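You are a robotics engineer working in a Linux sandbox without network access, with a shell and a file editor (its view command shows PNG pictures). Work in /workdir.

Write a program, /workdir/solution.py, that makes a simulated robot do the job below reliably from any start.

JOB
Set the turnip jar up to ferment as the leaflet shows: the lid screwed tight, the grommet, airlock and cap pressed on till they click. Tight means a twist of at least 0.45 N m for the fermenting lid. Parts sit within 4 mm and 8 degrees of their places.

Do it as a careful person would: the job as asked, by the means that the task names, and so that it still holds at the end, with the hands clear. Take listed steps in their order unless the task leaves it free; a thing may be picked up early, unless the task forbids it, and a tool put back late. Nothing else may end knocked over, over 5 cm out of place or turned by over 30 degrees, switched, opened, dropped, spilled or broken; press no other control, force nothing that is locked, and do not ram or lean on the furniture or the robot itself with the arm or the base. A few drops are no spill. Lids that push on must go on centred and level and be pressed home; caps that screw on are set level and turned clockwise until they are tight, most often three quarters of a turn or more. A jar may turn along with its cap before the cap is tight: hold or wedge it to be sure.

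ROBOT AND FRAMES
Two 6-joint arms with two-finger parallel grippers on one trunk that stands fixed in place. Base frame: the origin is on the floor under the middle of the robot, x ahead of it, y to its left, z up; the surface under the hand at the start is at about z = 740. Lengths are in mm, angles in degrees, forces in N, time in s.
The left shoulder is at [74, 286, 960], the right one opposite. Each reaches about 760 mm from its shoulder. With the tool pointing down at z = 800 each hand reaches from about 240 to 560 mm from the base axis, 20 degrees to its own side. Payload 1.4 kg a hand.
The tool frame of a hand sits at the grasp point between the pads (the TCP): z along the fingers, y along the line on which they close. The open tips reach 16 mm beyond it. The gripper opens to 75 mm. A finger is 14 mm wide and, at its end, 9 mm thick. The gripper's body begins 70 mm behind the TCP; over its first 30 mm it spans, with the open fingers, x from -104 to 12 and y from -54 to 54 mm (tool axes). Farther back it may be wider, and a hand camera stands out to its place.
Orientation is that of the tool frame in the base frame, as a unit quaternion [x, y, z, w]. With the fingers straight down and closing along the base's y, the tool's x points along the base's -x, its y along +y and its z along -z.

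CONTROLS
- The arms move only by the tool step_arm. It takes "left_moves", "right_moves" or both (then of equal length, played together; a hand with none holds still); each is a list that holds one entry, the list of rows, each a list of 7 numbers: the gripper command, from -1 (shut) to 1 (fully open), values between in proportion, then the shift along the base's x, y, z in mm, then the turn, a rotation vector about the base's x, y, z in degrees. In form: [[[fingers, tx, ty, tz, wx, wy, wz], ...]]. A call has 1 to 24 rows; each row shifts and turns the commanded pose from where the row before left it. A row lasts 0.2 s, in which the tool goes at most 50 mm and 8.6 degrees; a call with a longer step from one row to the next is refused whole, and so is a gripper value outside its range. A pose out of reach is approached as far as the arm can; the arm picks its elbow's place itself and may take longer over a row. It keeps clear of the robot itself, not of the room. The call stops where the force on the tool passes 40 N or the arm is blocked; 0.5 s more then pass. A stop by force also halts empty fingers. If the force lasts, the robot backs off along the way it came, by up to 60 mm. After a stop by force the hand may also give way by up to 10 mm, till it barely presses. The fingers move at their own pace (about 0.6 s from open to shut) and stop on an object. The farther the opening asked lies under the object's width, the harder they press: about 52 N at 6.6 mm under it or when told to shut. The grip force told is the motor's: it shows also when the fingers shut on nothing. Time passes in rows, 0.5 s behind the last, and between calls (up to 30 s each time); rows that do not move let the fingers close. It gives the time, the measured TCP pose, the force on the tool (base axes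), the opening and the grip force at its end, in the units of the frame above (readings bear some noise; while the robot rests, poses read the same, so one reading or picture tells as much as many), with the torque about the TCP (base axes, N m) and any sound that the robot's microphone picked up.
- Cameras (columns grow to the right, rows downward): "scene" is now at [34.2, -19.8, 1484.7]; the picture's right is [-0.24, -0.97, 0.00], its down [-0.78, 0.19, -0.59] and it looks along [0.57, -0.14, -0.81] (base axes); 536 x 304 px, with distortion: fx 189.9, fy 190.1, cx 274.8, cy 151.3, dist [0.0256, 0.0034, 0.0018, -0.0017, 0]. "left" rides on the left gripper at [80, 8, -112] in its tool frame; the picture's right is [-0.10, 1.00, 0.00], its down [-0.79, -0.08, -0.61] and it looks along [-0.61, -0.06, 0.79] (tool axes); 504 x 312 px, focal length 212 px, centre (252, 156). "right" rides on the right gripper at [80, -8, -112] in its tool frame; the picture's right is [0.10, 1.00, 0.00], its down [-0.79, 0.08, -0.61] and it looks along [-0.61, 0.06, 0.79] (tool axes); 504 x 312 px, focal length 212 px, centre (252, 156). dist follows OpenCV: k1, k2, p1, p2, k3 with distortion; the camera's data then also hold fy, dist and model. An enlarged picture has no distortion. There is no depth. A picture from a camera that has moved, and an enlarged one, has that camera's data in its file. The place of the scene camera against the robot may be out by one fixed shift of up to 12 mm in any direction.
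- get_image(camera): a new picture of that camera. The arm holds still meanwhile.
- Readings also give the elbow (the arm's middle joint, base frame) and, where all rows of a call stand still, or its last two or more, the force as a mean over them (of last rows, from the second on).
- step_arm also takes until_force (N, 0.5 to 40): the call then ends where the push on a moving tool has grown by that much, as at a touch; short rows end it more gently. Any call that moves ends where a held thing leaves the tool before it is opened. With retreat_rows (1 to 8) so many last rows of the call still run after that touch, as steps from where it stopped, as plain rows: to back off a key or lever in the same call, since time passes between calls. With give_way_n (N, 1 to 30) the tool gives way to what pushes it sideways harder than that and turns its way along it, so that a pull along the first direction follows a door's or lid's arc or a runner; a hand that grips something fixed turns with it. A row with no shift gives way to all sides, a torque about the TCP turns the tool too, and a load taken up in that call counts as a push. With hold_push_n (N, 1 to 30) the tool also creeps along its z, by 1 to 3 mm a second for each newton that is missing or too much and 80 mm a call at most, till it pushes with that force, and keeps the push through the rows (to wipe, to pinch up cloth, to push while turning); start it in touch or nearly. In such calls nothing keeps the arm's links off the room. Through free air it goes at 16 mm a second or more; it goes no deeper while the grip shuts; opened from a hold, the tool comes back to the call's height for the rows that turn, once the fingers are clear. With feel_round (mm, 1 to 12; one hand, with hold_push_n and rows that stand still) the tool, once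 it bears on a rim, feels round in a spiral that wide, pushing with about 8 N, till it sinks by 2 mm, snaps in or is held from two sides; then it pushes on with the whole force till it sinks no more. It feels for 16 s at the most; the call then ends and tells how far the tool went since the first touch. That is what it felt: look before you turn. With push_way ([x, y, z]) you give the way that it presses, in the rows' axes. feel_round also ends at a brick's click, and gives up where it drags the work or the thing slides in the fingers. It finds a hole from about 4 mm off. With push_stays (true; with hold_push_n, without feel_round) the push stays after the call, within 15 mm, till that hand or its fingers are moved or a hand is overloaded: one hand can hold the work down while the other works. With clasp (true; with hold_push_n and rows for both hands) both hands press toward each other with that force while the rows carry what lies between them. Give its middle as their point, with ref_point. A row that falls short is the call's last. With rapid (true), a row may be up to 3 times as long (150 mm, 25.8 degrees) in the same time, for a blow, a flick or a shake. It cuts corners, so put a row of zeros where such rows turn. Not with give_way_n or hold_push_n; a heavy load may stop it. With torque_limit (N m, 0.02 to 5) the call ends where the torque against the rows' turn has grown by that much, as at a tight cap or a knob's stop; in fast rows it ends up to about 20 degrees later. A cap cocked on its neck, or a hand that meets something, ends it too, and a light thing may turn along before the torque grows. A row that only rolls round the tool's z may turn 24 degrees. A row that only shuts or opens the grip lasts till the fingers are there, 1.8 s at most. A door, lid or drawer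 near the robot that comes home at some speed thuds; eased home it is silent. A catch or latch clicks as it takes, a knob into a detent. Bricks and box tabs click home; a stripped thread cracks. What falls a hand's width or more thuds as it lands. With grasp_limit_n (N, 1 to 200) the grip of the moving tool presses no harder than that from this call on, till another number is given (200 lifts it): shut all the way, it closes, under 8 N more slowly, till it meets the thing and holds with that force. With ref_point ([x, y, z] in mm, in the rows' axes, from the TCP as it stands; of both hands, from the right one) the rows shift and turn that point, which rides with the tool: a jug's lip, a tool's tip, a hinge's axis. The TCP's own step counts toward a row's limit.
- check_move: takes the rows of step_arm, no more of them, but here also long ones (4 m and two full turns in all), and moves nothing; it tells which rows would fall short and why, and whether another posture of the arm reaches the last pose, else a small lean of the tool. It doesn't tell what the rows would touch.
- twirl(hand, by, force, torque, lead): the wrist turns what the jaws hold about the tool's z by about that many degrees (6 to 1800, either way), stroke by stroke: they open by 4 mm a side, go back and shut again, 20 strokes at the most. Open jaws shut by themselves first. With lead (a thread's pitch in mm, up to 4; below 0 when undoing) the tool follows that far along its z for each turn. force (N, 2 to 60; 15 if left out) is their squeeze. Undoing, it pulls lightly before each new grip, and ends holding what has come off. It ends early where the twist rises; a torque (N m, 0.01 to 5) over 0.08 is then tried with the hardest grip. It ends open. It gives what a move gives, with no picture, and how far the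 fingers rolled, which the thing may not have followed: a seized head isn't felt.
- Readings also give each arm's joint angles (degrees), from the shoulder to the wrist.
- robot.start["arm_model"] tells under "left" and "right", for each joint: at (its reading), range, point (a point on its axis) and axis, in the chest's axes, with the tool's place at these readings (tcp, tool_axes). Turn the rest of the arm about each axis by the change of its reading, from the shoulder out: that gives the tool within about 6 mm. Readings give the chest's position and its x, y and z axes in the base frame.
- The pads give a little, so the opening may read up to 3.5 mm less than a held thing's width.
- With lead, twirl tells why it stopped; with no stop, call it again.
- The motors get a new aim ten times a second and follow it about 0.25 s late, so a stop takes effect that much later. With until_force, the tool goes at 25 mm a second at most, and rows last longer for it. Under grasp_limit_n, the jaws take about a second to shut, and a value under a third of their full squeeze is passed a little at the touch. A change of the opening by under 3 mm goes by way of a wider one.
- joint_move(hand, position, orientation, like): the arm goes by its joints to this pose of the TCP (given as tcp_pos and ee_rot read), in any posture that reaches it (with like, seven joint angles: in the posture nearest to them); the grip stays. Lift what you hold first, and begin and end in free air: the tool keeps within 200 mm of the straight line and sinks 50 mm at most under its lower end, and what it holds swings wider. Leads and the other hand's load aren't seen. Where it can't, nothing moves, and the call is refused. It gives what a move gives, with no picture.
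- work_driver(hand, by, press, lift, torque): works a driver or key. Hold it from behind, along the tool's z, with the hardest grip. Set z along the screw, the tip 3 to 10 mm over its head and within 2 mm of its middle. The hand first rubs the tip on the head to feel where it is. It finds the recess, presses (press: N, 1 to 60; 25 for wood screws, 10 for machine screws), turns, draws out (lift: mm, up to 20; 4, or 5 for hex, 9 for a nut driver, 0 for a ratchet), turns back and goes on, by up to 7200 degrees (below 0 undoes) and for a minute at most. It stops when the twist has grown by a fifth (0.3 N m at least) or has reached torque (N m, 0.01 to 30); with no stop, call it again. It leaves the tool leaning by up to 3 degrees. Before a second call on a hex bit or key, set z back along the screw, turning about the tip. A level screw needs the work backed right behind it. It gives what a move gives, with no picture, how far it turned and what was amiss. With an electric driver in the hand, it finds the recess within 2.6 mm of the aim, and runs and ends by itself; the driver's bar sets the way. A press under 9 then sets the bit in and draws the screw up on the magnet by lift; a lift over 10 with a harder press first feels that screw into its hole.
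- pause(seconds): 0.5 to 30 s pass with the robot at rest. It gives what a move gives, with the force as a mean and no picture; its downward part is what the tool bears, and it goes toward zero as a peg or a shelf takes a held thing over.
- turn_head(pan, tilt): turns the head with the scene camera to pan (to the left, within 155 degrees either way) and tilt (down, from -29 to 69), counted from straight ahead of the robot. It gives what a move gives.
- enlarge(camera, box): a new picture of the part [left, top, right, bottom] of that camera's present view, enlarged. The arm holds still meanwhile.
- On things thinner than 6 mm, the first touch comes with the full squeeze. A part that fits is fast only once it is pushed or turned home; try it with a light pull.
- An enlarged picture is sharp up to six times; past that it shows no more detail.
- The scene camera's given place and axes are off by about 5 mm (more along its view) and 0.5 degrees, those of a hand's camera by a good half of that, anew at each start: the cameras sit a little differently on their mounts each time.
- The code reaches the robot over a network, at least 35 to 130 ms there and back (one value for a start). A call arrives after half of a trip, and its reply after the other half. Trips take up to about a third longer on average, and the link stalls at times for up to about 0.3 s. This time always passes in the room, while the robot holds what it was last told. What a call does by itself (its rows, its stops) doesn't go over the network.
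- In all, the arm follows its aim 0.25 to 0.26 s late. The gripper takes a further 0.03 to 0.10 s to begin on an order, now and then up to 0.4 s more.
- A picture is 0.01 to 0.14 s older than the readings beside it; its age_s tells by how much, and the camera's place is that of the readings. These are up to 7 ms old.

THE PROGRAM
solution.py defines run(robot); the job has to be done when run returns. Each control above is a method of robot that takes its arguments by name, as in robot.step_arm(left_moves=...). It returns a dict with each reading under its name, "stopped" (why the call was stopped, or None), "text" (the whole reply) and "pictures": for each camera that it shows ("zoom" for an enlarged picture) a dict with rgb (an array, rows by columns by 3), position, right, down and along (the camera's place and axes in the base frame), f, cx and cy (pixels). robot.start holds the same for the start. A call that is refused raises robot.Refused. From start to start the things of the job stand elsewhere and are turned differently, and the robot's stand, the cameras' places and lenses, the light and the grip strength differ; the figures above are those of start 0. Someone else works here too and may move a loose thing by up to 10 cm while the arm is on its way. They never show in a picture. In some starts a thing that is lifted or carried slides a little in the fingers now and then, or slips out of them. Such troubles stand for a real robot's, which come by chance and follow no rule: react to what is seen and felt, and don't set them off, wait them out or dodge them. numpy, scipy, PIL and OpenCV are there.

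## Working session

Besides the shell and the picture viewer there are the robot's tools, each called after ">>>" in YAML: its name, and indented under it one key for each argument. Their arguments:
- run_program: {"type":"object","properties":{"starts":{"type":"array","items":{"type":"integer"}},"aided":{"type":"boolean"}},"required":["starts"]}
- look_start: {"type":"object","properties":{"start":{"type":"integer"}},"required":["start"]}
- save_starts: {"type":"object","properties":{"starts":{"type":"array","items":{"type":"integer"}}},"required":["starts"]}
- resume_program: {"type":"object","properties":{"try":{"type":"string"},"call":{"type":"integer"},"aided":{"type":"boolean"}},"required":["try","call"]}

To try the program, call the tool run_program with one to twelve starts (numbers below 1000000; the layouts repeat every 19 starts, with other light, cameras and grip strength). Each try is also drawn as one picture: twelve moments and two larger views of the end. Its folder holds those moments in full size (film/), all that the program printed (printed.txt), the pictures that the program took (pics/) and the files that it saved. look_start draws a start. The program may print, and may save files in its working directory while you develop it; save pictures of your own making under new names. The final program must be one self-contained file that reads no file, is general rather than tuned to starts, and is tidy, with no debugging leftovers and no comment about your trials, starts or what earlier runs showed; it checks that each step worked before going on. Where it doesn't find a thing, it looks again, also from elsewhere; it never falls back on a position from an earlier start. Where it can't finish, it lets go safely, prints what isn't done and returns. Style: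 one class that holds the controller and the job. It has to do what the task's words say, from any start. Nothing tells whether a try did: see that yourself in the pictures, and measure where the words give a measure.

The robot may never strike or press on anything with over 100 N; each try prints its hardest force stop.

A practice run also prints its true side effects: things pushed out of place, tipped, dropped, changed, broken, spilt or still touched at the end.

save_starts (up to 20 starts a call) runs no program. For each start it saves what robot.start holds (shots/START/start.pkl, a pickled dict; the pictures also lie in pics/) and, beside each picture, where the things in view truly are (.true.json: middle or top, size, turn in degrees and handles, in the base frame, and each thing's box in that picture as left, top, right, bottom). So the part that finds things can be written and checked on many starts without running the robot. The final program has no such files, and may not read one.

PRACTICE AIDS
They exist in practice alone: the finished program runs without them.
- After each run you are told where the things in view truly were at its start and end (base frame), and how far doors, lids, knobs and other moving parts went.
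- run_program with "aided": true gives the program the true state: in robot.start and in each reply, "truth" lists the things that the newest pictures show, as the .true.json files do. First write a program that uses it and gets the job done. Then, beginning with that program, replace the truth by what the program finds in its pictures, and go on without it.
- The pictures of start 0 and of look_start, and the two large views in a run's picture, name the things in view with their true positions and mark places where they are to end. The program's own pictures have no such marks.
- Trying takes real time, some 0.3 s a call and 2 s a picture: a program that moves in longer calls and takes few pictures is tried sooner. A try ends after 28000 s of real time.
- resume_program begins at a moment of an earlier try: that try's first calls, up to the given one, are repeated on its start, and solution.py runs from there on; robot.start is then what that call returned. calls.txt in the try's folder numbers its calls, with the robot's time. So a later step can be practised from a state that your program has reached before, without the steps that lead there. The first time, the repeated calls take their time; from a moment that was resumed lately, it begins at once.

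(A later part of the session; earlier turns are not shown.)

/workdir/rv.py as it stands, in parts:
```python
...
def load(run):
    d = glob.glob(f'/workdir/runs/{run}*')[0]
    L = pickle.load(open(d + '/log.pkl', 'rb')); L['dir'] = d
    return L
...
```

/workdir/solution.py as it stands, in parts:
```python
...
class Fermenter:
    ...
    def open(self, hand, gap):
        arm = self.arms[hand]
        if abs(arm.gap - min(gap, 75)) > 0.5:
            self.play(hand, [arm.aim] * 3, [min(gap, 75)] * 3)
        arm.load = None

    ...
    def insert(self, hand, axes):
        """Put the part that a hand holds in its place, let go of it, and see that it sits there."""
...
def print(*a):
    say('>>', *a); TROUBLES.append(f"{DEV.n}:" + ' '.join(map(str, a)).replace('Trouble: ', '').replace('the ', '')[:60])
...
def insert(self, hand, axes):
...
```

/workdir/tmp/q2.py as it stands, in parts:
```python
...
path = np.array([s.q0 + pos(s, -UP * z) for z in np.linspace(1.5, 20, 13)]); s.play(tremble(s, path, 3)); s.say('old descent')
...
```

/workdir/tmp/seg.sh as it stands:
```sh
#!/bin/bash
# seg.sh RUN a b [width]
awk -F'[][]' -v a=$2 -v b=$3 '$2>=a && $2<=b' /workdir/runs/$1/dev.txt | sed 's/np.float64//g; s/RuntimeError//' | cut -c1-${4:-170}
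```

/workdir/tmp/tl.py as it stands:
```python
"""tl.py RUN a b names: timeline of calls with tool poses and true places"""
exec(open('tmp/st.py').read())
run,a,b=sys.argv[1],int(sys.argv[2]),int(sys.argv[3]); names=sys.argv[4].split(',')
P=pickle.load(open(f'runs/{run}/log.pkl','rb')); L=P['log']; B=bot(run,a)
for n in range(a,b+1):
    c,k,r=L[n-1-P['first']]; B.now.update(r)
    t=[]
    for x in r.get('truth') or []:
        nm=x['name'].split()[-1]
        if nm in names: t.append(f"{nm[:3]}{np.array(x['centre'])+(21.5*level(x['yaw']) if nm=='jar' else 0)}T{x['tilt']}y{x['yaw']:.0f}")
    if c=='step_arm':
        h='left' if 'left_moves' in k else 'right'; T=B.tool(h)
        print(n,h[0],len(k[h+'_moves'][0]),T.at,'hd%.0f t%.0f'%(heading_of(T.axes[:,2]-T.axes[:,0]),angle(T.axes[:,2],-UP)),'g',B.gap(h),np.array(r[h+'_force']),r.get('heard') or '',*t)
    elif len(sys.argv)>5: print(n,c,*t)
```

```bash
cd /workdir && cat src/30_vision.py | sed -n 1,282p
```

```text
# ---------------------------------------------------------------- pictures

def lens_of(picture):
    """The camera that took a picture."""
    return Data(eye=np.array(picture['position'], float), size=np.array(picture['rgb'].shape[1::-1]),
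                axes=np.array([picture['right'], picture['down'], picture['along']], float), f=picture['f'],
                centre=np.array([picture['cx'], picture['cy']]) - 0.5)


def make_view(picture, table_colour):
    """A picture with its camera, and with its colours taken relative to the table's."""
    rgb = cv2.GaussianBlur(picture['rgb'].astype(np.float32), (0, 0), 0.8)
    logs = np.log((cv2.GaussianBlur(rgb, (0, 0), 0.8) + 5) / np.float32(table_colour + 5))
    tone = np.dstack([logs[..., 1], logs[..., 0] - logs[..., 1], logs[..., 2] - logs[..., 1]])
    return Data(**vars(lens_of(picture)), rgb=rgb / np.float32(table_colour), tone=tone, alike={},
                hidden=np.zeros(rgb.shape[:2], np.float32))


def table_colour_in(rgb):
    """The colour of the table top: the commonest light, warm colour of a picture."""
    pixels = cv2.blur(rgb.astype(np.float32), (5, 5)).reshape(-1, 3) + 1
    pixels = pixels[pixels[:, 1] > 0.6 * np.percentile(pixels[:, 1], 80)]
    chroma = np.log(pixels[:, [0, 2]] / pixels[:, [1]])
    warmth = chroma[:, 0] - chroma[:, 1]
    centre = np.median(chroma[warmth > np.percentile(warmth, 60)], 0)
    for _ in range(8):
        near = np.linalg.norm(chroma - centre, axis=1) < 0.05
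        if not near.any():
            return np.median(pixels, 0)
        centre = chroma[near].mean(0)
    green = np.percentile(pixels[near, 1], 65)
    return green * np.exp([centre[0], 0, centre[1]])


def project(view, points):
    local = (np.asarray(points) - view.eye) @ view.axes.T
    return view.centre + view.f * local[..., :2] / np.maximum(local[..., 2:], 1.0)


def ray(view, pixel):
    return np.append((np.asarray(pixel) - view.centre) / view.f, 1) @ view.axes


def on_plane(view, pixel, height):
    direction = ray(view, pixel)
    return view.eye + direction * (height - view.eye[2]) / direction[2]


def pixel_size(view, point):
    return max(float((point - view.eye) @ view.axes[2]), 20.0) / view.f


def sample(image, pixels):
    pixels = np.asarray(pixels, np.float32)
    flat = pixels.reshape(len(pixels), -1, 2)
    found = cv2.remap(image, flat, None, cv2.INTER_LINEAR, borderMode=cv2.BORDER_REPLICATE)
    return found.reshape(pixels.shape[:-1] + image.shape[2:])


def in_sight(view, pixels, border=3):
    inside = ((pixels > border) & (pixels < view.size - 1 - border)).all(-1)
    return inside & (sample(view.hidden, pixels) < 0.3)


def alike(view, name):
    if name not in view.alike:
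        view.alike[name] = likeness(name, view.tone).astype(np.float32)
    return view.alike[name]


def edges_in_view(name, at, view, others=(), count=130):
    """The contour of a part in a picture, without what the fingers and other parts hide."""
    body = SHAPES[name]
    edges = contour(name, at, view.eye, (2 * np.pi * body.radius + 2 * body.height) / count)
    edges.pixels = project(view, edges.points)
    edges.normal = unit(project(view, edges.points + 0.1 * edges.out) - edges.pixels)
    edges.total = len(edges.pixels)
    keep = in_sight(view, edges.pixels) if edges.total else np.zeros(0, bool)
    depth = np.linalg.norm(edges.points - view.eye, axis=1)
    for other, other_at in others:
        if not SHAPES[other].clear:
            for side in (-0.8, 0.8):
                keep &= hits(other, other_at, view.eye, edges.points + side * edges.out) > depth - 1.5
    for key in ('points', 'out', 'silhouette', 'corner', 'pixels', 'normal'):
        setattr(edges, key, getattr(edges, key)[keep])
    return edges


def strips(image, pixels, normal, steps):
    """The picture along short lines across a contour."""
    line = pixels[:, None] + steps[:, None] * normal[:, None]
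    beside = 1.3 * normal[:, None, ::-1] * [1, -1]
    return sum(sample(image, line + k * beside) for k in (-1, 0, 1)) / 3


def best_peaks(slope, strength, steps, reach, count):
    """Of each line, the places of the strongest nearby peaks of the slope, and their strengths."""
    peak = (slope >= np.roll(slope, 1, 1)) & (slope > np.roll(slope, -1, 1)) & (abs(steps) <= steps[-1] - 4)
    best = np.argsort(-(peak * strength * np.exp(-0.5 * (steps / reach) ** 2)), 1)[:, :count].clip(1, len(steps) - 2)
    before, top, after = (np.take_along_axis(slope, best + k, 1) for k in (-1, 0, 1))
    offset = steps[best] + np.clip(0.5 * (after - before) / (2 * top - before - after + 1e-9), -0.5, 0.5)
    return offset, np.take_along_axis(peak * strength, best, 1)


def find_edges(name, view, edges, reach):
    """For each contour point, the offsets in pixels to the likeliest edges across it, and how clear they are.

    From near by, a glossy part mirrors the room so much that an edge counts even without the part's colour.
    """
    half = int(2.2 * reach) + 5
    steps = np.arange(-half, half + 1.0)
    across = lambda image: strips(image, edges.pixels, edges.normal, steps)
    if SHAPES[name].clear:
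        slope = -np.gradient(across(view.tone) @ np.float32(SHAPES[name].tint), axis=1)
        slope = np.where(edges.silhouette[:, None], np.maximum(slope, 0), abs(slope))
        strength = slope / (slope + 0.008) * np.clip(0.07 / (slope + 1e-6), 0, 1) ** 2
    else:
        rgb, like = across(view.rgb), across(alike(view, name))
        change = np.gradient(rgb, axis=1)
        grey = change.mean(2)
        slope = np.sqrt(grey ** 2 + 3 * ((change - grey[..., None]) ** 2).sum(2))
        relative = slope / (rgb.mean(2) + 0.15)
        inner, outer = np.roll(like, 3, 1), np.roll(like, -3, 1)
        plain = 0.75 if name == 'lid' else 0.3
        rim = plain * inner + (1 - plain) * np.maximum(inner - outer, 0)
        coloured = np.where(edges.silhouette[:, None], rim, np.maximum(inner, outer))
        gloss = SHAPES[name].gloss * ramp(pixel_size(view, edges.points[0]), 0.8, 0.5)
        strength = relative ** 1.5 / (relative ** 1.5 + 0.012 ** 1.5) * (gloss + (1 - gloss) * coloured)
    strength = strength * in_sight(view, edges.pixels[:, None] + steps[:, None] * edges.normal[:, None], 1)
    return best_peaks(slope, strength, steps, 2 * reach, 6)


def stacked(names, at):
    """Names and poses of parts that sit in their places on one another, from the pose of the first."""
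    return [(name, pose(at.at + (SEATS[name] - SEATS[names[0]]) * at.axis, at.axis)) for name in names]


def edge_lines(names, at, view, others, tilts, reach):
    """The contour points of a stack of parts: how each moves with its pose, and the edges that lie across each."""
    members, found, total = stacked(names, at), [], 0
    for name, member in members:
        edges = edges_in_view(name, member, view, [*others, *(m for m in members if m[1] is not member)])
        total += edges.total
        if len(edges.pixels) >= 8:
            shifts = [np.tile(e, (len(edges.pixels), 1)) for e in np.eye(3)]
            shifts += [np.cross(t, edges.points - at.at) for t in tilts]
            rows = [((project(view, edges.points + 0.01 * s) - edges.pixels) * edges.normal).sum(1) for s in shifts]
            found.append((100 * np.stack(rows, 1), *find_edges(name, view, edges, reach)))
    if not found:
        return None
    rows, offsets, strengths = (np.vstack(each) for each in zip(*found))
    return Data(rows=rows, offsets=offsets, strengths=strengths, seen=len(rows) / total)


SCATTER = np.random.default_rng(0).normal(size=(48, 5)) * np.linspace(0, 0.8, 48)[:, None]


def best_step(lines, prior, off, reach, sharp):
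    """The change of pose that brings the most contour points onto edges, sought from many starts at once."""
    rows = lines.rows
    scatter = SCATTER if reach > 2 * sharp else SCATTER[:1]
    steps = scatter @ np.linalg.cholesky(np.linalg.inv(prior + rows.T @ rows / len(rows) / reach ** 2)).T
    for width in (*np.geomspace(max(0.4 * reach, sharp), sharp, 6), sharp):
        miss = lines.offsets - (steps @ rows.T)[..., None]
        near = lines.strengths * np.exp(-0.5 * (miss / width) ** 2)
        nearest = near.argmax(2)[..., None]
        miss, near = (np.take_along_axis(each, nearest, 2)[..., 0] for each in (miss, near))
        weight = near ** 1.5 / max(width, 1.5) ** 2
        normal = prior + (rows.T * weight[:, None]) @ rows
        steps = steps + np.linalg.solve(normal, ((weight * miss) @ rows - (steps + off) @ prior)[..., None])[..., 0]
    k = np.argmax(near.sum(1) - ((steps + off) @ prior * (steps + off)).sum(1))
    strength = np.take_along_axis(lines.strengths, nearest[k], 1)[:, 0]
    return steps[k], np.linalg.inv(normal[k]), near[k] / np.maximum(strength, 0.45)


def fit(names, start, view, others=(), slack=4.0, lean=12.0, play=30.0):
    """Move the model of a part, or of a stack of parts, till its edges lie on those in a picture.

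    The start may be off by slack (mm) in the picture. The axis is held to the start's within about
    lean degrees, and the middle within play (mm; one number, one for each axis, or a covariance).
    """
    names = [names] if isinstance(names, str) else names
    at, size = pose(start.at, start.axis), pixel_size(view, start.at)
    prior = np.eye(5) / np.radians(lean) ** 2
    prior[:3, :3] = np.linalg.inv(play if np.ndim(play) == 2 else np.eye(3) * np.square(play))
    tilts, sharp = frame(start.axis)[:, :2].T, max(1.0, 0.25 / size)
    for share in (1, 0.5, 0.2, 0):
        reach = np.clip(share * slack / size, 1.3 * sharp, 36)
        lines = edge_lines(names, at, view, others, tilts, reach)
        if lines is None:
            return Data(at=at.at, axis=at.axis, score=0.0, seen=0.0, evidence=-1.0, spread=np.linalg.inv(prior))
        off = np.append(at.at - start.at, tilts @ np.radians(swing(start.axis, at.axis)))
        step, spread, marks = best_step(lines, prior, off, reach, max(sharp, 0.08 * reach))
        at = pose(at.at + step[:3], turn(np.degrees(step[3:] @ tilts)) @ at.axis)
    return Data(at=at.at, axis=at.axis, score=float(marks.mean()), seen=lines.seen,
                evidence=float((marks - 0.45).sum()) / 130, spread=spread)


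def search(name, guess, view, reach, others=(), count=1):
    """The likeliest places of a part within reach (mm) of a guess, by sliding its contour over a picture."""
    edges = contour(name, guess, view.eye, (2 * np.pi * SHAPES[name].radius + 2 * SHAPES[name].height) / 70)
    pixels = project(view, edges.points)
    normal = unit(project(view, edges.points + 0.1 * edges.out) - pixels)
    size = pixel_size(view, guess.at)
    scale = min(1.0, 44 * size / max(2 * SHAPES[name].radius, SHAPES[name].height) * (1.6 if name == 'lid' else 1))
    shrink = lambda image: cv2.resize(image, None, fx=scale, fy=scale, interpolation=cv2.INTER_AREA)
    slopes = lambda image: [cv2.Sobel(image, cv2.CV_32F, *d) / 8 for d in ((1, 0), (0, 1))]
    like, free = shrink(alike(view, name)), 1 - shrink(view.hidden)
    (lx, ly), (gx, gy) = slopes(cv2.GaussianBlur(like, (0, 0), 1.2)), slopes(shrink(view.tone[..., 0]))
    far = int(min(reach / size * scale, max(like.shape))) + 1
    total, maps = np.zeros((2 * far + 1, 2 * far + 1), np.float32), {}
    for pixel, direction, silhouette in zip((pixels + 0.5) * scale - 0.5, normal, edges.silhouette):
        key = (int(round(heading_of(direction) / 22.5)) % 16, bool(silhouette))
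        if key not in maps:
            nx, ny, _ = level(22.5 * key[0])
            grey = np.maximum(abs(gx * nx + gy * ny) - 0.7 * abs(gx * ny - gy * nx), 0)
            grey = cv2.GaussianBlur(np.float32(grey / (grey + 0.03)), (0, 0), 1.0) * cv2.dilate(like, np.ones((5, 5)))
            rim = np.clip(-4 * (lx * nx + ly * ny), -0.5, 1) * key[1] * (0.3 if name == 'lid' else 1)
            maps[key] = np.float32((grey + rim) * free + 0.15 * (1 - free))
        shift = np.float32([[1, 0, far - pixel[0]], [0, 1, far - pixel[1]]])
        total += cv2.warpAffine(maps[key], shift, total.shape, flags=cv2.INTER_NEAREST)
    found = []
    for _ in range(count):
        _, best, _, (x, y) = cv2.minMaxLoc(total)
        pixel = project(view, guess.at) + (np.array([x, y]) - far) / scale
        place = pose(view.eye + ray(view, pixel) * size * view.f, guess.axis)
        place.score = best / len(pixels)
        found.append(place)
        cv2.circle(total, (x, y), 10, -1e3, -1)
    return found



# ---------------------------------------------------------------- the fingers in a hand camera's picture

# Sections of a finger along the tool's z: z, its edges in x, and its thickness.
FINGER = np.array([(15.5, -2.5, 3.0, 1.5), (10.5, -7.2, 7.9, 1.6), (-4.6, -21.3, 7.7, 4.4), (-15.5, -27.5, 7.8, 6.3),
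                   (-36.6, -39.0, 7.8, 15.1), (-60.0, -60.0, 7.8, 24.5)])
FINGER_OUTLINE = np.array([(-35.8, 0, -30.6), (-21.3, 0, -4.6), (-2.5, 0, 15.5), (6.8, 0, 12.7), (7.9, 1.5, 10.5),
                           (7.6, 2.3, 7.5), (7.75, 6.3, -15.5), (7.8, 15.1, -36.6)])
BODY_FRONT = np.array([(x, y, z) for x in (-104, 14) for y in (-64, 64) for z in (-60, -85)], float)


def hide_hand(view, gap):
    """Mask the fingers in a view whose camera is given in the tool frame."""
    blocks = [BODY_FRONT]
    for side, k in itertools.product((-1, 1), range(len(FINGER) - 1)):
        blocks.append([(x, side * (gap / 2 + y), z) for z, far, near, thick in FINGER[k:k + 2]
                       for x, y in ((far, 0), (near, 0), (near, thick))])
    for block in blocks:
        hull = cv2.convexHull(np.int32(project(view, np.array(block)).clip(-9000, 9000).round()))
        cv2.fillConvexPoly(view.hidden, hull, 1.0)
    margin = 2 * int(2 + 0.5 * view.f / 130) + 1
    view.hidden = cv2.dilate(view.hidden, np.ones((margin, margin)))


def camera_shift(views, gaps):
    """How far a hand camera truly sits from its given place, from the fingers' outlines in its pictures."""
    share = (np.arange(8)[:, None, None] + 0.5) / 8
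    points = (FINGER_OUTLINE[:-1] + share * np.diff(FINGER_OUTLINE, axis=0)).reshape(-1, 3)
    along = np.tile(np.diff(FINGER_OUTLINE, axis=0), (8, 1))
    shift, hit = np.zeros(3), []
    for reach in (16, 12, 8, 6, 4, 3, 2, 1.5, 1.5):
        normal, moment, hit = np.eye(3) / 3.0 ** 2, -shift / 3.0 ** 2, []
        for (view, gap), side in itertools.product(zip(views, gaps), (-1, 1)):
            edge = (points + [0, gap / 2, 0]) * [1, side, 1] - shift
            pixels = project(view, edge)
            out = unit(project(view, edge + 0.01 * along * [1, side, 1]) - pixels)[:, ::-1] * [side, -side]
            steps = np.arange(-int(2.2 * reach) - 5, int(2.2 * reach) + 6.0)
            rgb = strips(view.rgb, pixels, out, steps)
            slope = np.maximum(np.gradient(rgb[..., 0], axis=1), 0)
            dark = ramp(np.roll(rgb[..., 0], 3, 1), 0.5, 0.3)
            offset, strength = np.array(best_peaks(slope, slope / (slope + 0.02) * dark, steps, reach, 1))[..., 0]
            strength *= in_sight(view, pixels) & ((points[:, 1] > 0) | (gap > 40))
            rows = np.stack([((project(view, edge - 0.01 * e) - pixels) * out).sum(1) * 100 for e in np.eye(3)], 1)
            weight = strength ** 2 / (1 + (offset / (0.6 * reach)) ** 2) / reach ** 2
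            normal += rows.T @ (rows * weight[:, None])
            moment += rows.T @ (offset * weight)
            hit += list((abs(offset) < 1.5)[strength > 0.3])
        shift = shift + np.linalg.solve(normal, moment)
    return shift, sum(hit)
```

```bash
cd /workdir && cat src/95_dev.py; sed -n 95,220p src/40_arm.py
```

```text
# ================================================================ DEV HARNESS (not in final)
import pickle, time, traceback, zlib, base64, builtins
np.set_printoptions(precision=1, suppress=True, linewidth=200)
LOG, VIEWS, TROUBLES = [], [], []
DEV = Data(bot=None, n=0, t0=time.process_time(), last=None, out=None, fits=[])
def short(t): return t['name'].split()[0] if 'board' in t['name'] else t['name'].split()[-1]
def true_of(name, at):
    c = [t for t in (DEV.bot.now.get('truth') or []) if short(t) == name]
    if not c: return None
    t = min(c, key=lambda t: norm(at - t['centre']))
    return Data(at=np.array(t['centre']) + (21.5 * level(t['yaw']) if name == 'jar' else 0), tilt=t['tilt'], yaw=t['yaw'])
def say(*a): builtins.print(f"[{DEV.n}]", *a, file=DEV.out, flush=True)
def print(*a):
    say('>>', *a); TROUBLES.append(f"{DEV.n}:" + ' '.join(map(str, a)).replace('Trouble: ', '').replace('the ', '')[:60])
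def versus(name, at):
    t = true_of(name, at.at)
    return f'{at.at} T{angle(at.axis, UP):.1f}' + (f' err{at.at - t.at} T{t.tilt} y{t.yaw:.0f}' if t else '')
def wrap_method(name, after, before=None):
    old = getattr(Fermenter, name)
    def new(self, *a, **k):
        if before: before(self, *a, **k)
        try:
            r = old(self, *a, **k)
        except Exception as e:
            if not getattr(e, 'told', 0):
                e.told = 1; say('RAISE', name, repr(e)[:150], sc())
                if not isinstance(e, RuntimeError): say(traceback.format_exc()[-700:])
            raise
        after(self, r, *a, **k); return r
    setattr(Fermenter, name, new)
def a_call(self, r, control, **k):
    DEV.n += 1
    slim = dict(r, pictures={c: {a: b for a, b in p.items() if a != 'rgb'} for c, p in r.get('pictures', {}).items()})
    LOG.append((control, k, slim))
    if r.get('stopped'): say('STOPPED', r['stopped'][:150])
    if r.get('heard'): say('HEARD', r['heard'], r.get('left_force' if 'left_moves' in k else 'right_force'))
wrap_method('call', a_call)
def a_look(self, v, name, *a, **k):
    v.n = DEV.n; DEV.fits = []
    VIEWS.append(dict(n=DEV.n, camera=name, eye=v.eye, axes=v.axes, colour=self.cameras[name].colour, hidden=zlib.compress(np.uint8(v.hidden).tobytes()), fits=[]))
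wrap_method('look', a_look)
_fit = fit
def fit(names, start, view, others=(), *a, **k):
    r = _fit(names, start, view, others, *a, **k); DEV.last = (names, r, view, others); DEV.fits.append(r)
    if VIEWS and getattr(view, 'n', -1) == VIEWS[-1]['n']:
        VIEWS[-1]['fits'].append((names, pose(start.at, start.axis), [(n, pose(o.at, o.axis)) for n, o in others], a, r))
    return r
_hollow = hollowness
def hollowness(bell, view, end):
    r = _hollow(bell, view, end); say('hollow %.2f' % r, 'end', end, 'at %.0f' % angle(view.eye - bell.at, end)); return r
def sc(f=None): f = f or (DEV.last and DEV.last[1]); return 'sc%.2f/%.2f' % (f.score, f.seen) if f else ''
def yaws(self): return [(short(x), x['centre'][2], x['yaw']) for x in self.now.get('truth') or [] if short(x) in ('lid', 'jar')]
def checkpoint(self, *a):
    state = {k: v for k, v in vars(self).items() if k not in ('robot', 'now')}
    pickle.dump(state, open(f'state_{DEV.n:03d}.pkl', 'wb'))
    say('--- step', len(self.fitted), (ORDER + ['end'])[len(self.fitted)], '%.0fs' % self.now['time_s'], 'cpu%.0f' % (time.process_time() - DEV.t0))
def listing(s): return ' '.join(t.name[:3] + ('' if t.axis[2] > .9 else '_T%.0f' % angle(t.axis, UP)) for t in s.things)
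wrap_method('step', lambda *a: None, checkpoint)
wrap_method('survey', lambda s, r: say('survey', listing(s), 'jar', s.jar.at, round(s.handle), s.handle_seen))
wrap_method('seek', lambda s, r, n: say('seek', listing(s)))
wrap_method('calibrate', lambda s, r, h: say('calib', h, s.cameras[h].error[:9], s.cameras[h].shift, s.arms[h].friction * 10, len(s.sightings)))
wrap_method('inspect', lambda s, r, h, t, **k: say('inspect', t.name, sc(), versus(t.name, r)))
def a_load(s, r, h):
    l = s.arms[h].load
    say('load', sc(max(DEV.fits, key=lambda f: f.evidence)), 'n%d gap' % len(DEV.fits), s.gap(h), l.at, 'phi%.0f' % heading_of(-l.axis[[2, 0]]), versus(l.name, s.load_pose(h)))
wrap_method('check_load', a_load)
wrap_method('refit', lambda s, r, v, t, *a, **k: say('refit', t.name, sc(), versus(t.name, DEV.last[1]), (t.at - s.jar.at)[:2] if t.name == 'follower' else ''))
wrap_method('sight_jar', lambda s, r, h: say('sight', DEV.last[0], sc(), versus(DEV.last[0], DEV.last[1])))
def hd(axes): return heading_of(-axes[:, 0] + axes[:, 2])
def plan_text(r): return f'{r.hand} L{r.hold.level:.0f} a{r.hold.aside:.0f} r{r.hold.roll:.0f} tilt{r.tilt:.0f} cost{r.cost:.1f} to hd{hd(r.axes_there):.0f} ' + (f'STOPOVER {r.stopover.at} {r.stopover.axis}' if r.stopover else '')
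wrap_method('pick', lambda *a: None, lambda s, t, r: say('pick', t.name, 'hd%.0f' % hd(r.axes), plan_text(r)))
wrap_method('plan_onward', lambda s, r, h: say('onward', plan_text(r)))
wrap_method('vantage', lambda s, r, *a: say('vantage', r, s.tool(r).at))
wrap_method('enter', lambda s, r, h, at, axes, meet: say('enter', r, s.tool(h).at - at, meet))
def a_lean(s, r, h, at, axes, before, force, radius=0.0, rows=4):
    if rows > 1: say('  lean', force, radius or '', s.tool(h).at - at, s.now[h + '_force'], versus(s.arms[h].load.name, s.load_pose(h)))
wrap_method('lean', a_lean)
def stackz(s): return [(short(x)[:3], x['centre'][2], x['tilt']) for x in s.now.get('truth') or [] if short(x) in ('grommet', 'cup', 'cap') and x['centre'][2] > 880]
wrap_method('press_home', lambda s, r, h, name, axes, high: say('press_home', name, 'high%.1f' % high, 'clicks', s.clicks, stackz(s)))
wrap_method('grasp', lambda s, r, h, t, hold, axes, **k: say('grasp', t.name, 'gap', s.gap(h), (s.tool(h).at - tool_at(t, hold, axes)), s.now[h + '_force']))
wrap_method('sight_placed', lambda s, r, h: say('confirm', s.placed.name, sc(r[0]), 'off', r[0].at - r[1].at, versus(s.placed.name, r[0])))
wrap_method('stroke', lambda s, r, h, way, *a: say('stroke', h, 'first%.0f span%.0f tilt%.0f' % (way.first, way.span, way.tilt), 'turned%.0f' % r[0], r[1], yaws(s)))
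wrap_method('plan_hold', lambda s, r: say('hold', {k: (v if k == 'hand' else round(float(v), 1)) for k, v in vars(r).items() if k != 'place'}))
wrap_method('hold_handle', lambda s, r, h: say('handle gap', s.gap(h.hand), yaws(s)))
def a_slide(s, r, h, down, onward=False):
    l, name = s.arms[h].load, ORDER[len(s.fitted)]; t, c = true_of(name, s.tool(h).at), true_of('cup' if name in ('cap', 'bell') else 'lid', s.tool(h).at)
    T = s.tool(h); here = s.load_pose(h).at if l else T.at + T.axes @ PAD - (SHAPES[name].height / 2 + TIP) * UP
    say('  slide %.1f' % down, name if l else 'tips', here - s.seat(name).at, s.now[h + '_force'], 'true', t.at - c.at if t and c else '')
wrap_method('slide', a_slide)
wrap_method('sight_cap', lambda s, r, h: say('sight_cap', sc(r), 'low%.0f' % heading_of(r.axis), versus('cap', r), 'rel', true_of('cap', r.at).at - true_of('cup', r.at).at if true_of('cup', r.at) else ''))
wrap_method('nudge', lambda s, r, c: say('nudge', r[0], 'hd%.0f' % hd(r[1]), stackz(s)))
wrap_method('barred', lambda s, r, *a: r and say('barred'))
wrap_method('attempt', lambda *a: None)
RESUME = None
def run(robot):
    DEV.out = open('dev.txt', 'w')
    DEV.bot = b = Fermenter(robot)
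    if RESUME:
        DEV.n = RESUME[0]
        vars(b).update(pickle.loads(zlib.decompress(base64.b64decode(RESUME[1]))))
        for h in SIDES:
            vars(b).setdefault('placed', None)
            b.play(h, b.tremble(h, b.arms[h].aim[None])); off = b.joints(h) - b.arms[h].aim
            if abs(off).max() > 1: say('RESYNC', h, off)
            b.arms[h].aim = b.joints(h)
    try:
        globals().get('experiment', Fermenter.work)(b)
    except Exception:
        builtins.print(traceback.format_exc()[-900:])
    finally:
        say('END cpu%.0f' % (time.process_time() - DEV.t0))
        builtins.print(' | '.join(TROUBLES)[-400:])
        pickle.dump(dict(log=LOG, views=VIEWS, first=RESUME[0] if RESUME else 0), open('log.pkl', 'wb'))
def block(at, half, axes=np.eye(3)):
    """An obstacle: a box with three half sizes, or a cylinder with its radius and half height."""
    return Data(at=np.array(at, float), half=np.array(half, float), axes=axes)


def blocks_of(name, at):
    """Cylinders that cover a part."""
    section, cuts = SHAPES[name].section, {'follower': [-20.0], 'lid': [2.0], 'jar': [54.0]}.get(name, [])
    heights = [section[:, 1].min(), *cuts, section[:, 1].max()]
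    return [block(at.at + at.axis * (low + high) / 2, (section[section[:, 1] >= low, 0].max(), (high - low) / 2),
                  frame(at.axis)) for low, high in zip(heights, heights[1:])]


def arm_blocks(place):
    """Boxes that cover a hand with some room to spare, and cylinders that cover its motor and its forearm."""
    boxes = (((-20, 0, -28), (38, 45, 45)), ((-45, 0, -85), (69, 68, 28)), ((-44, 0, -170), (52, 52, 80)),
             ((55, 0, -122), (58, 30, 32)))
    forearm = block((place.wrist + place.elbow) / 2, (48, 135), frame(place.elbow - place.wrist))
    return ([block(place.at + place.axes @ middle, half, place.axes) for middle, half in boxes]
            + [block(place.motor, (48, 48), place.axes), forearm])


def handle_block(jar, heading):
    return block(jar.at + 72 * level(heading) - 8 * UP, (25, 10, 39), about(2, heading))


def distance_to(blocks, points):
    least = np.full(points.shape[:-1], 500.0, np.float32)
    flat = points.reshape(-1, 3)
    low, high = flat.min(0), flat.max(0)
    for each in blocks:
        if norm(each.at - np.clip(each.at, low, high)) < norm(each.half) + 90:
            local = abs(np.float32(points - each.at) @ np.float32(each.axes))
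            sizes = [local[..., 0], local[..., 1]] if len(each.half) == 3 else [np.hypot(local[..., 0], local[..., 1])]
            beyond = [size - half for size, half in zip([*sizes, local[..., 2]], np.float32(each.half))]
            outside = np.sqrt(sum(np.maximum(part, 0) ** 2 for part in beyond))
            least = np.minimum(least, outside + np.minimum(np.maximum.reduce(beyond), 0))
    return least


def clearances(place, balls, blocks):
    """For each posture, the room around each ball of the hand and, last, around the wrist and the forearm."""
    points = place.at[:, None] + balls[:, :3] @ np.swapaxes(place.axes, 1, 2)
    forearm = [place.wrist + share * (place.elbow - place.wrist) for share in (0.2, 0.45, 0.7)]
    room = distance_to(blocks, np.concatenate([points, np.stack([place.motor, *forearm], 1)], 1))
    return room - np.append(balls[:, 3], [42, 38, 38, 38])


def lack_of(room):
    """The cost of having only so much room. The balls are a little larger than the hand."""
    return np.where(room > -5, 3 * ramp(room, 18, 2) ** 2 + 12 * ramp(room, 2, -5), np.inf)


def adjust(cameras, sightings):
    """Find the cameras' errors, and the things' places, that agree best with all that was seen."""
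    things = list({id(seen.thing): seen.thing for seen in sightings}.values())
    index = {id(thing): 12 * len(cameras) + 3 * k for k, thing in enumerate(things)}
    for _ in range(5):
        normal = np.zeros((12 * len(cameras) + 3 * len(things),) * 2)
        moment = np.zeros(len(normal))

        def add(columns, rows, miss, soft=np.inf):
            weight = 1 / (1 + miss @ miss / soft ** 2)
            normal[np.ix_(columns, columns)] += weight * rows.T @ rows
            moment[columns] -= weight * rows.T @ miss

        for k, (name, camera) in enumerate(cameras.items()):
            own, mine = np.arange(12) + 12 * k, [seen for seen in sightings if seen.camera == name]
            errors = camera.error + np.vstack([np.zeros(12), 0.01 * np.eye(12)])
            sizes = np.array([expected_error(name, camera, error) for error in errors])
            add(own, (sizes[1:] - sizes[0]).T / 0.01, sizes[0])
            if not mine:
                continue
            places = [camera_base(name, camera, np.array([seen.joints for seen in mine]), error) for error in errors]
            at = np.array([p.at + (p.axes @ np.array([s.at for s in mine])[..., None])[..., 0] for p in places])
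            axis = np.array([(p.axes @ np.array([s.axis for s in mine])[..., None])[..., :2, 0] for p in places])
            for i, seen in enumerate(mine):
                rows = seen.weights @ np.hstack([(at[1:, i] - at[0, i]).T / 0.01, -np.eye(3)])
                add(np.append(own, index[id(seen.thing)] + np.arange(3)), rows,
                    seen.weights @ (at[0, i] - seen.thing.at), 4.0)
                add(own, seen.upright * (axis[1:, i] - axis[0, i]).T / 0.01, seen.upright * axis[0, i], 3.0)
        for thing in things:
            add([index[id(thing)] + 2], np.eye(1) / thing.doubt, (thing.at[2:] - thing.height) / thing.doubt, 4.0)
        step = np.linalg.solve(normal + 1e-4 * np.eye(len(normal)), moment)
        for k, camera in enumerate(cameras.values()):
            camera.error = camera.error + step[12 * k:12 * k + 12]
        for thing in things:
            thing.at = thing.at + step[index[id(thing)]:index[id(thing)] + 3]


def camera_base(name, camera, joints, error):
    """The frame that a camera rides on: the tool of a hand, or the head."""
    if name in SIDES:
        return forward(name, joints, error)
    return Data(at=camera.home + error[6:9], axes=turn(error[9:]))


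def expected_error(name, camera, error):
    """An error in units of its usual size. A hand is about where it reads in its posture at the start."""
    if name not in SIDES:
        return error / SCENE_ERROR
    off = forward(name, camera.home, error).at - forward(name, camera.home).at
    return np.concatenate([error[:6], off, error[9:]]) / HAND_ERROR


# ---------------------------------------------------------------- how the parts are handled

ORDER = ['follower', 'weight', 'weight', 'gasket', 'lid', 'grommet', 'cup', 'bell', 'cap']


def handling(width, levels, meet, lean, stop=0.0, press=0.0, aside=0.0, tilt=55.0, play=(), tips=0.0, ends=False):
    """How a part is gripped and put on.

    The pads close on a width, aside from the axis, at one of these levels over the part's foot (the
    first is the best for fitting it), with the tool tilted no more than so. A short part that lies
    may also be taken by its ends. The part meets the jar so far above its seat. It is let go at stop
    above the seat, or pressed down with a force: one that clicks by the finger tips, set so far apart.
    It may then seem too high and askew by its play. Let go with no more than this lean, it lands upright.
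    """
    return Data(width=width, levels=levels, meet=meet, lean=lean, stop=stop, press=press, aside=aside, tilt=tilt,
                play=play, tips=tips, ends=ends)


SNUG, TIGHT = 0.2, 0.85
THREAD, PITCH = 620.0, 3.0
NUDGE = 3.3
```

```bash
cd /workdir && cat tmp/ed.py; cat build.sh; grep -n "^def around" -A8 src/*.py; tmp/seg.sh 048_start63 585 596 220 | tail -12; python tmp/tl.py 048_start63 590 595 cap | cut -c1-260
```

```text
A,J,K,D='src/40_arm.py','src/50_job.py','src/52_job.py','src/95_dev.py'
def sub(f,a,b,n=1):
    s=open(f).read(); assert s.count(a)==n,(f,a[:60],s.count(a)); open(f,'w').write(s.replace(a,b))
def method(f,name,new):
    s=open(f).read(); a=s.index(f'    def {name}('); import re
    m=re.compile(r'\n(?=    def |    # ---|\ndef )').search(s,a+10); b=m.start()+1 if m else len(s)
    open(f,'w').write(s[:a]+new.strip('\n')+'\n\n'+s[b:] if s[b:b+1]!='\n' else s[:a]+new.strip('\n')+'\n\n'+s[b:])
#!/bin/bash
# build.sh | build.sh final | build.sh resume runs/X/state_N.pkl [experiment.py]
cd /workdir; cat src/[0-8]*.py > solution.py
if [ "$1" != final ]; then
  cat src/95_dev.py >> solution.py
  if [ "$1" = resume ]; then
    python - "$2" >> solution.py <<'P'
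import sys, zlib, base64, re
print('RESUME =', (int(re.findall(r'state_(\d+)', sys.argv[1])[0]), base64.b64encode(zlib.compress(open(sys.argv[1], 'rb').read())).decode()))
P
    [ -n "$3" ] && cat "$3" >> solution.py
  elif [ -n "$1" ]; then cat "$1" >> solution.py
  fi
fi
python -c "import ast;ast.parse(open('solution.py').read())"; wc -l solution.py
src/32_survey.py:125:def around(name, at, margin):
src/32_survey.py-126-    """Points that enclose a part with a margin."""
src/32_survey.py-127-    return np.vstack([ring_points(name, at) + way for way in margin * np.vstack([np.eye(3), -np.eye(3)])])
src/32_survey.py-128-
src/32_survey.py-129-
src/32_survey.py-130-def patches(name, view, allowed):
src/32_survey.py-131-    """Places of the patches that have a part's colour and about its size, the likeliest first."""
src/32_survey.py-132-    body, found = SHAPES[name], []
src/32_survey.py-133-    mask = np.uint8(cv2.GaussianBlur(alike(view, name) * allowed, (0, 0), 1.0) > 0.5)
[586] vantage right [ 564.9 -489.6  860.8]
[589] vantage left [385.1 539.3 860.9]
[591] vantage left [580.1 497.3 873.4]
[592] seek 
[592] RAISE step ('the cap is not to be seen') sc0.45/0.68
[592] >> Trouble: the cap is not to be seen
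[594] STOPPED stopped in row 15 (left hand): the force on the tool passed its limit at 40 N (the readings are from after the stop); the commanded pose is now the me
[594] >> Trouble: the left arm stopped: stopped in row 15 (left hand): the force on the tool passed its limit at 40 N (the readings are from after the stop); the commanded pose is now the measured one
[594] --- step 8 cap 1234s cpu34
591 l 11 [580.1 497.3 873.4] hd20 t21 g 75.0 [-3.1 -0.5 -0.1]  cap[ 912. 1743.    7.]T180y-159
593 l 3 [580.  497.2 873.4] hd20 t21 g 75.0 [-1.  -0.1 -0.3]  cap[ 912. 1743.    7.]T180y-159
594 l 16 [555.4 487.8 861.5] hd20 t11 g 75.0 [ 5.   1.6 -1.1]  cap[ 912. 1743.    7.]T180y-159
595 l 20 [ 299.3  362.2 1111.2] hd12 t33 g 75.0 [1.  0.7 3.4]  cap[ 912. 1743.    7.]T180y-159
```

```bash
cd /workdir && sed -n 1,94p src/40_arm.py; python - <<'E'
import pickle,numpy as np,sys
sys.path.insert(0,'.')
import solution as S
import __main__
L=pickle.load(open('runs/048_start63/log.pkl','rb'))
f=L['first']
np.set_printoptions(precision=1,suppress=True,linewidth=200)
for n in (591,593,594,595):
    c,k,r=L['log'][n-f-1]
    print(n,c,r['left_joint angles'],r['left_tcp_pos'],r['time_s'])
    if n==594:
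        print(np.array(k['left_moves'][0])); print(r['text'][:700])
E
```

```text
# ---------------------------------------------------------------- the arms

SIDES = {'left': 1, 'right': -1}
OTHER = {'left': 'right', 'right': 'left'}
JOINT_LOW = np.array([-148.0, -88.0, 2.0, -88.0, 2.0, -118.0])
JOINT_HIGH = np.array([173.0, 118.0, 175.0, 88.0, 178.0, 118.0])
STIFFNESS = np.array([74.0, 74.0, 74.0, 9.4, 9.4, 9.4])
FRICTION = np.array([0.4, 1.5, 1.15, 1.05, 0.75, 0.8])
SHAKE = np.array([1, 1, -1, 1, 1, 1])
SHOULDER = np.array([0, 1, 0, 0, 0, 0])
FINGERS_DOWN = np.diag([-1.0, 1.0, -1.0])
PAD = np.array([1.0, 0.0, 9.0])
TIP = 9.0

# A camera's error: six joint offsets (degrees), a shift of its base (mm) and a twist of its mount (degrees).
NO_ERROR = np.zeros(12)
HAND_ERROR = np.array([0.7, 0.7, 0.9, 3.0, 2.0, 2.0, 5.0, 5.0, 5.0, 0.35, 0.35, 0.35])
SCENE_ERROR = np.array([1.0, 1.0, 1.0, 1.0, 1.0, 1.0, 9.0, 9.0, 9.0, 0.6, 0.6, 0.6])


def about(k, degrees):
    """Rotation matrices about the k-th coordinate axis."""
    a, i, j = np.radians(degrees), (k + 1) % 3, (k + 2) % 3
    matrix = np.zeros(np.shape(a) + (3, 3))
    matrix[..., k, k] = 1
    matrix[..., i, i] = matrix[..., j, j] = np.cos(a)
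    matrix[..., j, i], matrix[..., i, j] = np.sin(a), -np.sin(a)
    return matrix


def tool(heading, tilt):
    """Axes of a tool that leans outward from straight down, with its camera underneath."""
    return about(2, heading) @ about(1, -np.asarray(tilt)) @ FINGERS_DOWN


def forward(hand, joints, error=NO_ERROR):
    """Where the elbow, the wrist, the wrist's motor and the tool are at these joint readings."""
    side, q = SIDES[hand], np.moveaxis(np.asarray(joints) + error[:6], -1, 0)
    yaw = about(2, -side * q[0])
    elbow = error[6:9] + [60, 300 * side, 960] + yaw @ [20, 0, 0] + yaw @ about(1, q[1]) @ [0, 0, 264]
    wrist = elbow + yaw @ about(1, q[1] + q[2] - 90) @ [245, 0, 60]
    pitch = yaw @ about(1, q[1] + q[2] + q[3] - 180)
    axes = pitch @ about(0, side * (q[4] - 90)) @ about(2, side * q[5]) @ FINGERS_DOWN
    return Data(elbow=elbow, wrist=wrist, motor=wrist + pitch @ [60, 0, -74],
                at=wrist + pitch @ [0, 0, -74] + axes @ [44, 0, 166.3], axes=axes @ turn(error[9:]))


def inverse(hand, at, axes, error=NO_ERROR):
    """Joint readings that put the tool there; not a number where it is too far."""
    side, axes = SIDES[hand], axes @ turn(-error[9:])
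    x, y, z = np.moveaxis(at - axes @ [44, 0, 166.3] - error[6:9] - [60, 300 * side, 960], -1, 0)
    yaw = np.degrees(np.arctan2(y, x))
    rest = about(2, -yaw) @ axes @ FINGERS_DOWN
    pitch = np.degrees(np.arctan2(rest[..., 0, 2], rest[..., 2, 2]))
    roll = -np.degrees(np.arcsin(np.clip(rest[..., 1, 2], -1, 1)))
    rest = about(0, -roll) @ about(1, -pitch) @ rest
    spin = np.degrees(np.arctan2(rest[..., 1, 0], rest[..., 0, 0]))
    out, up = np.hypot(x, y) - 20 + 74 * np.sin(np.radians(pitch)), z + 74 * np.cos(np.radians(pitch))
    upper, fore, span = 264.0, np.hypot(245, 60), np.hypot(out, up)
    with np.errstate(invalid='ignore'):
        shoulder = 90 - np.degrees(np.arctan2(up, out) + np.arccos((upper**2 + span**2 - fore**2) / (2 * upper * span)))
        elbow = 180 + np.degrees(np.arctan2(60, 245) - np.arccos((upper**2 + fore**2 - span**2) / (2 * upper * fore)))
    joints = [-side * yaw, shoulder, elbow, wrap(pitch - shoulder - elbow + 180), 90 + side * roll, side * spin]
    return np.stack(joints, -1) - error[:6]


def strain(joints):
    """How awkward a posture is: near a joint's end, twisted or stretched. Infinite where it can't be held."""
    room = np.minimum(joints - JOINT_LOW, JOINT_HIGH - joints).min(-1)
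    cost = 2 * ramp(room, 18, 4) ** 2 + 3 * ramp(joints[..., 2], 60, 24) ** 2
    cost = cost + 0.5 * ((joints[..., 4] - 90) / 45) ** 2 + 0.4 * (joints[..., 5] / 70) ** 2
    return np.where((room > 4) & (joints[..., 2] > 24), cost, np.inf)


def lean_on(hand, joints, error, point, force, torque=(0, 0, 0)):
    """By how much the soft joints must be told to go on, so that a point of the tool pushes and twists so."""
    here, moved = forward(hand, joints, error), forward(hand, joints + 0.01 * np.eye(6), error)
    shifts = moved.at + moved.axes @ point - here.at - here.axes @ point
    work = shifts / 1000 @ force + np.radians(turn_of(moved.axes @ here.axes.T)) @ torque
    return np.degrees(work / np.radians(0.01) / STIFFNESS)


def hand_balls(gap):
    """Balls (x, y, z, radius) that cover a hand, in its tool frame: four for the tips, then the fingers, then the rest."""
    finger = [(3, 4.5, 11.5, 4.5), (-3, 4.5, 11.5, 4.5), (2, 4, -3, 6), (-14, 3, -4, 5), (0, 7, -22, 8), (-24, 6, -23, 7),
              (-5, 13, -45, 13), (-36, 11, -47, 12), (-5, 14, -64, 15), (-45, 13, -66, 14), (-85, 12, -70, 13)]
    balls = [(x, side * (gap / 2 + y), z, radius) for x, y, z, radius in finger for side in (-1, 1)]
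    balls += [(x, y, -84, 19) for x in (-86, -46, -6) for y in (-38, 0, 38)]
    balls += [(-44, 0, z, 40) for z in (-122, -166, -205, -240)]
    return np.array(balls + [(82, 0, -114, 22), (50, 0, -128, 10), (20, 0, -140, 10)], float)


591 step_arm [-21.8, 57.2, 0.0, 42.7, 53.3, 89.8, -2.5] [582.5, 510.1, 886.3] 1228.9
593 step_arm [-21.8, 57.2, 0.0, 42.7, 53.3, 89.8, -2.5] [582.4, 510.1, 886.3] 1230.2
594 step_arm [-21.8, 64.3, 0.0, 30.7, 67.5, 89.8, -2.5] [558.1, 501.1, 870.2] 1233.8
[[  1.   -2.4  -0.9 -10.   -0.6   1.6   0. ]
 [  1.   -0.   -0.    3.9   0.   -0.   -0. ]
 [  1.   -0.   -0.    5.3   0.   -0.    0. ]
 [  1.   -0.   -0.    4.9   0.   -0.   -0. ]
 [  1.   -0.1  -0.    4.5   0.   -0.   -0. ]
 [  1.   -0.1  -0.    4.1   0.   -0.    0. ]
 [  1.   -0.   -0.    3.6   0.   -0.    0. ]
 [  1.   -0.1  -0.    3.4   0.   -0.    0. ]
 [  1.   -0.   -0.    2.9   0.   -0.    0. ]
 [  1.   -0.1  -0.1   2.8   0.   -0.    0. ]
 [  1.    0.    0.    2.1  -0.    0.   -0. ]
 [  1.   -0.1  -0.    2.    0.   -0.   -0. ]
 [  1.   -0.1  -0.    1.3   0.   -0.   -0. ]
 [  1.   -0.1  -0.    0.7   0.   -0.    0. ]
 [  1.    0.    0.    0.    0.    0.    0. ]
 [  1.    2.3   0.9  12.1   0.6  -1.6  -0. ]]
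time_s: 1233.8
left_tcp_pos: [558.1, 501.1, 870.2]
left_ee_rot: [-0.166, 0.974, 0.03, 0.148]
left_force: [5.0, 1.6, -1.1]
left_moment: [0.01, 0.06, 0.01]
left_finger_gap: 75.0
left_grip_force: 0.0
left_joint angles: [-21.8, 64.3, 0.0, 30.7, 67.5, 89.8, -2.5]
left_elbow: [299.2, 395.7, 1076.6]
right_tcp_pos: [290.8, -375.4, 1101.6]
right_ee_rot: [0.099, 0.948, -0.03, 0.3]
right_force: [-0.5, -0.2, 0.6]
right_moment: [0.01, 0.0, 0.03]
right_finger_gap: 75.0
right_grip_force: 0.2
right_joint angles: [-20.2, -22.4, 0.0, 97.8, 69.8, 85.2, -6.8]
right_elbow: [-15.5, -272.4, 1204.9]
left joints allow a turn about the tool's z of: [110.0, -120.0]
chest position: [-0.0, -0.0, 959.9]
chest axes: [[1.0
595 step_arm [-20.3, -22.1, 0.0, 93.0, 70.4, 84.6, -6.6] [296.8, 376.2, 1126.5] 1238.3
```

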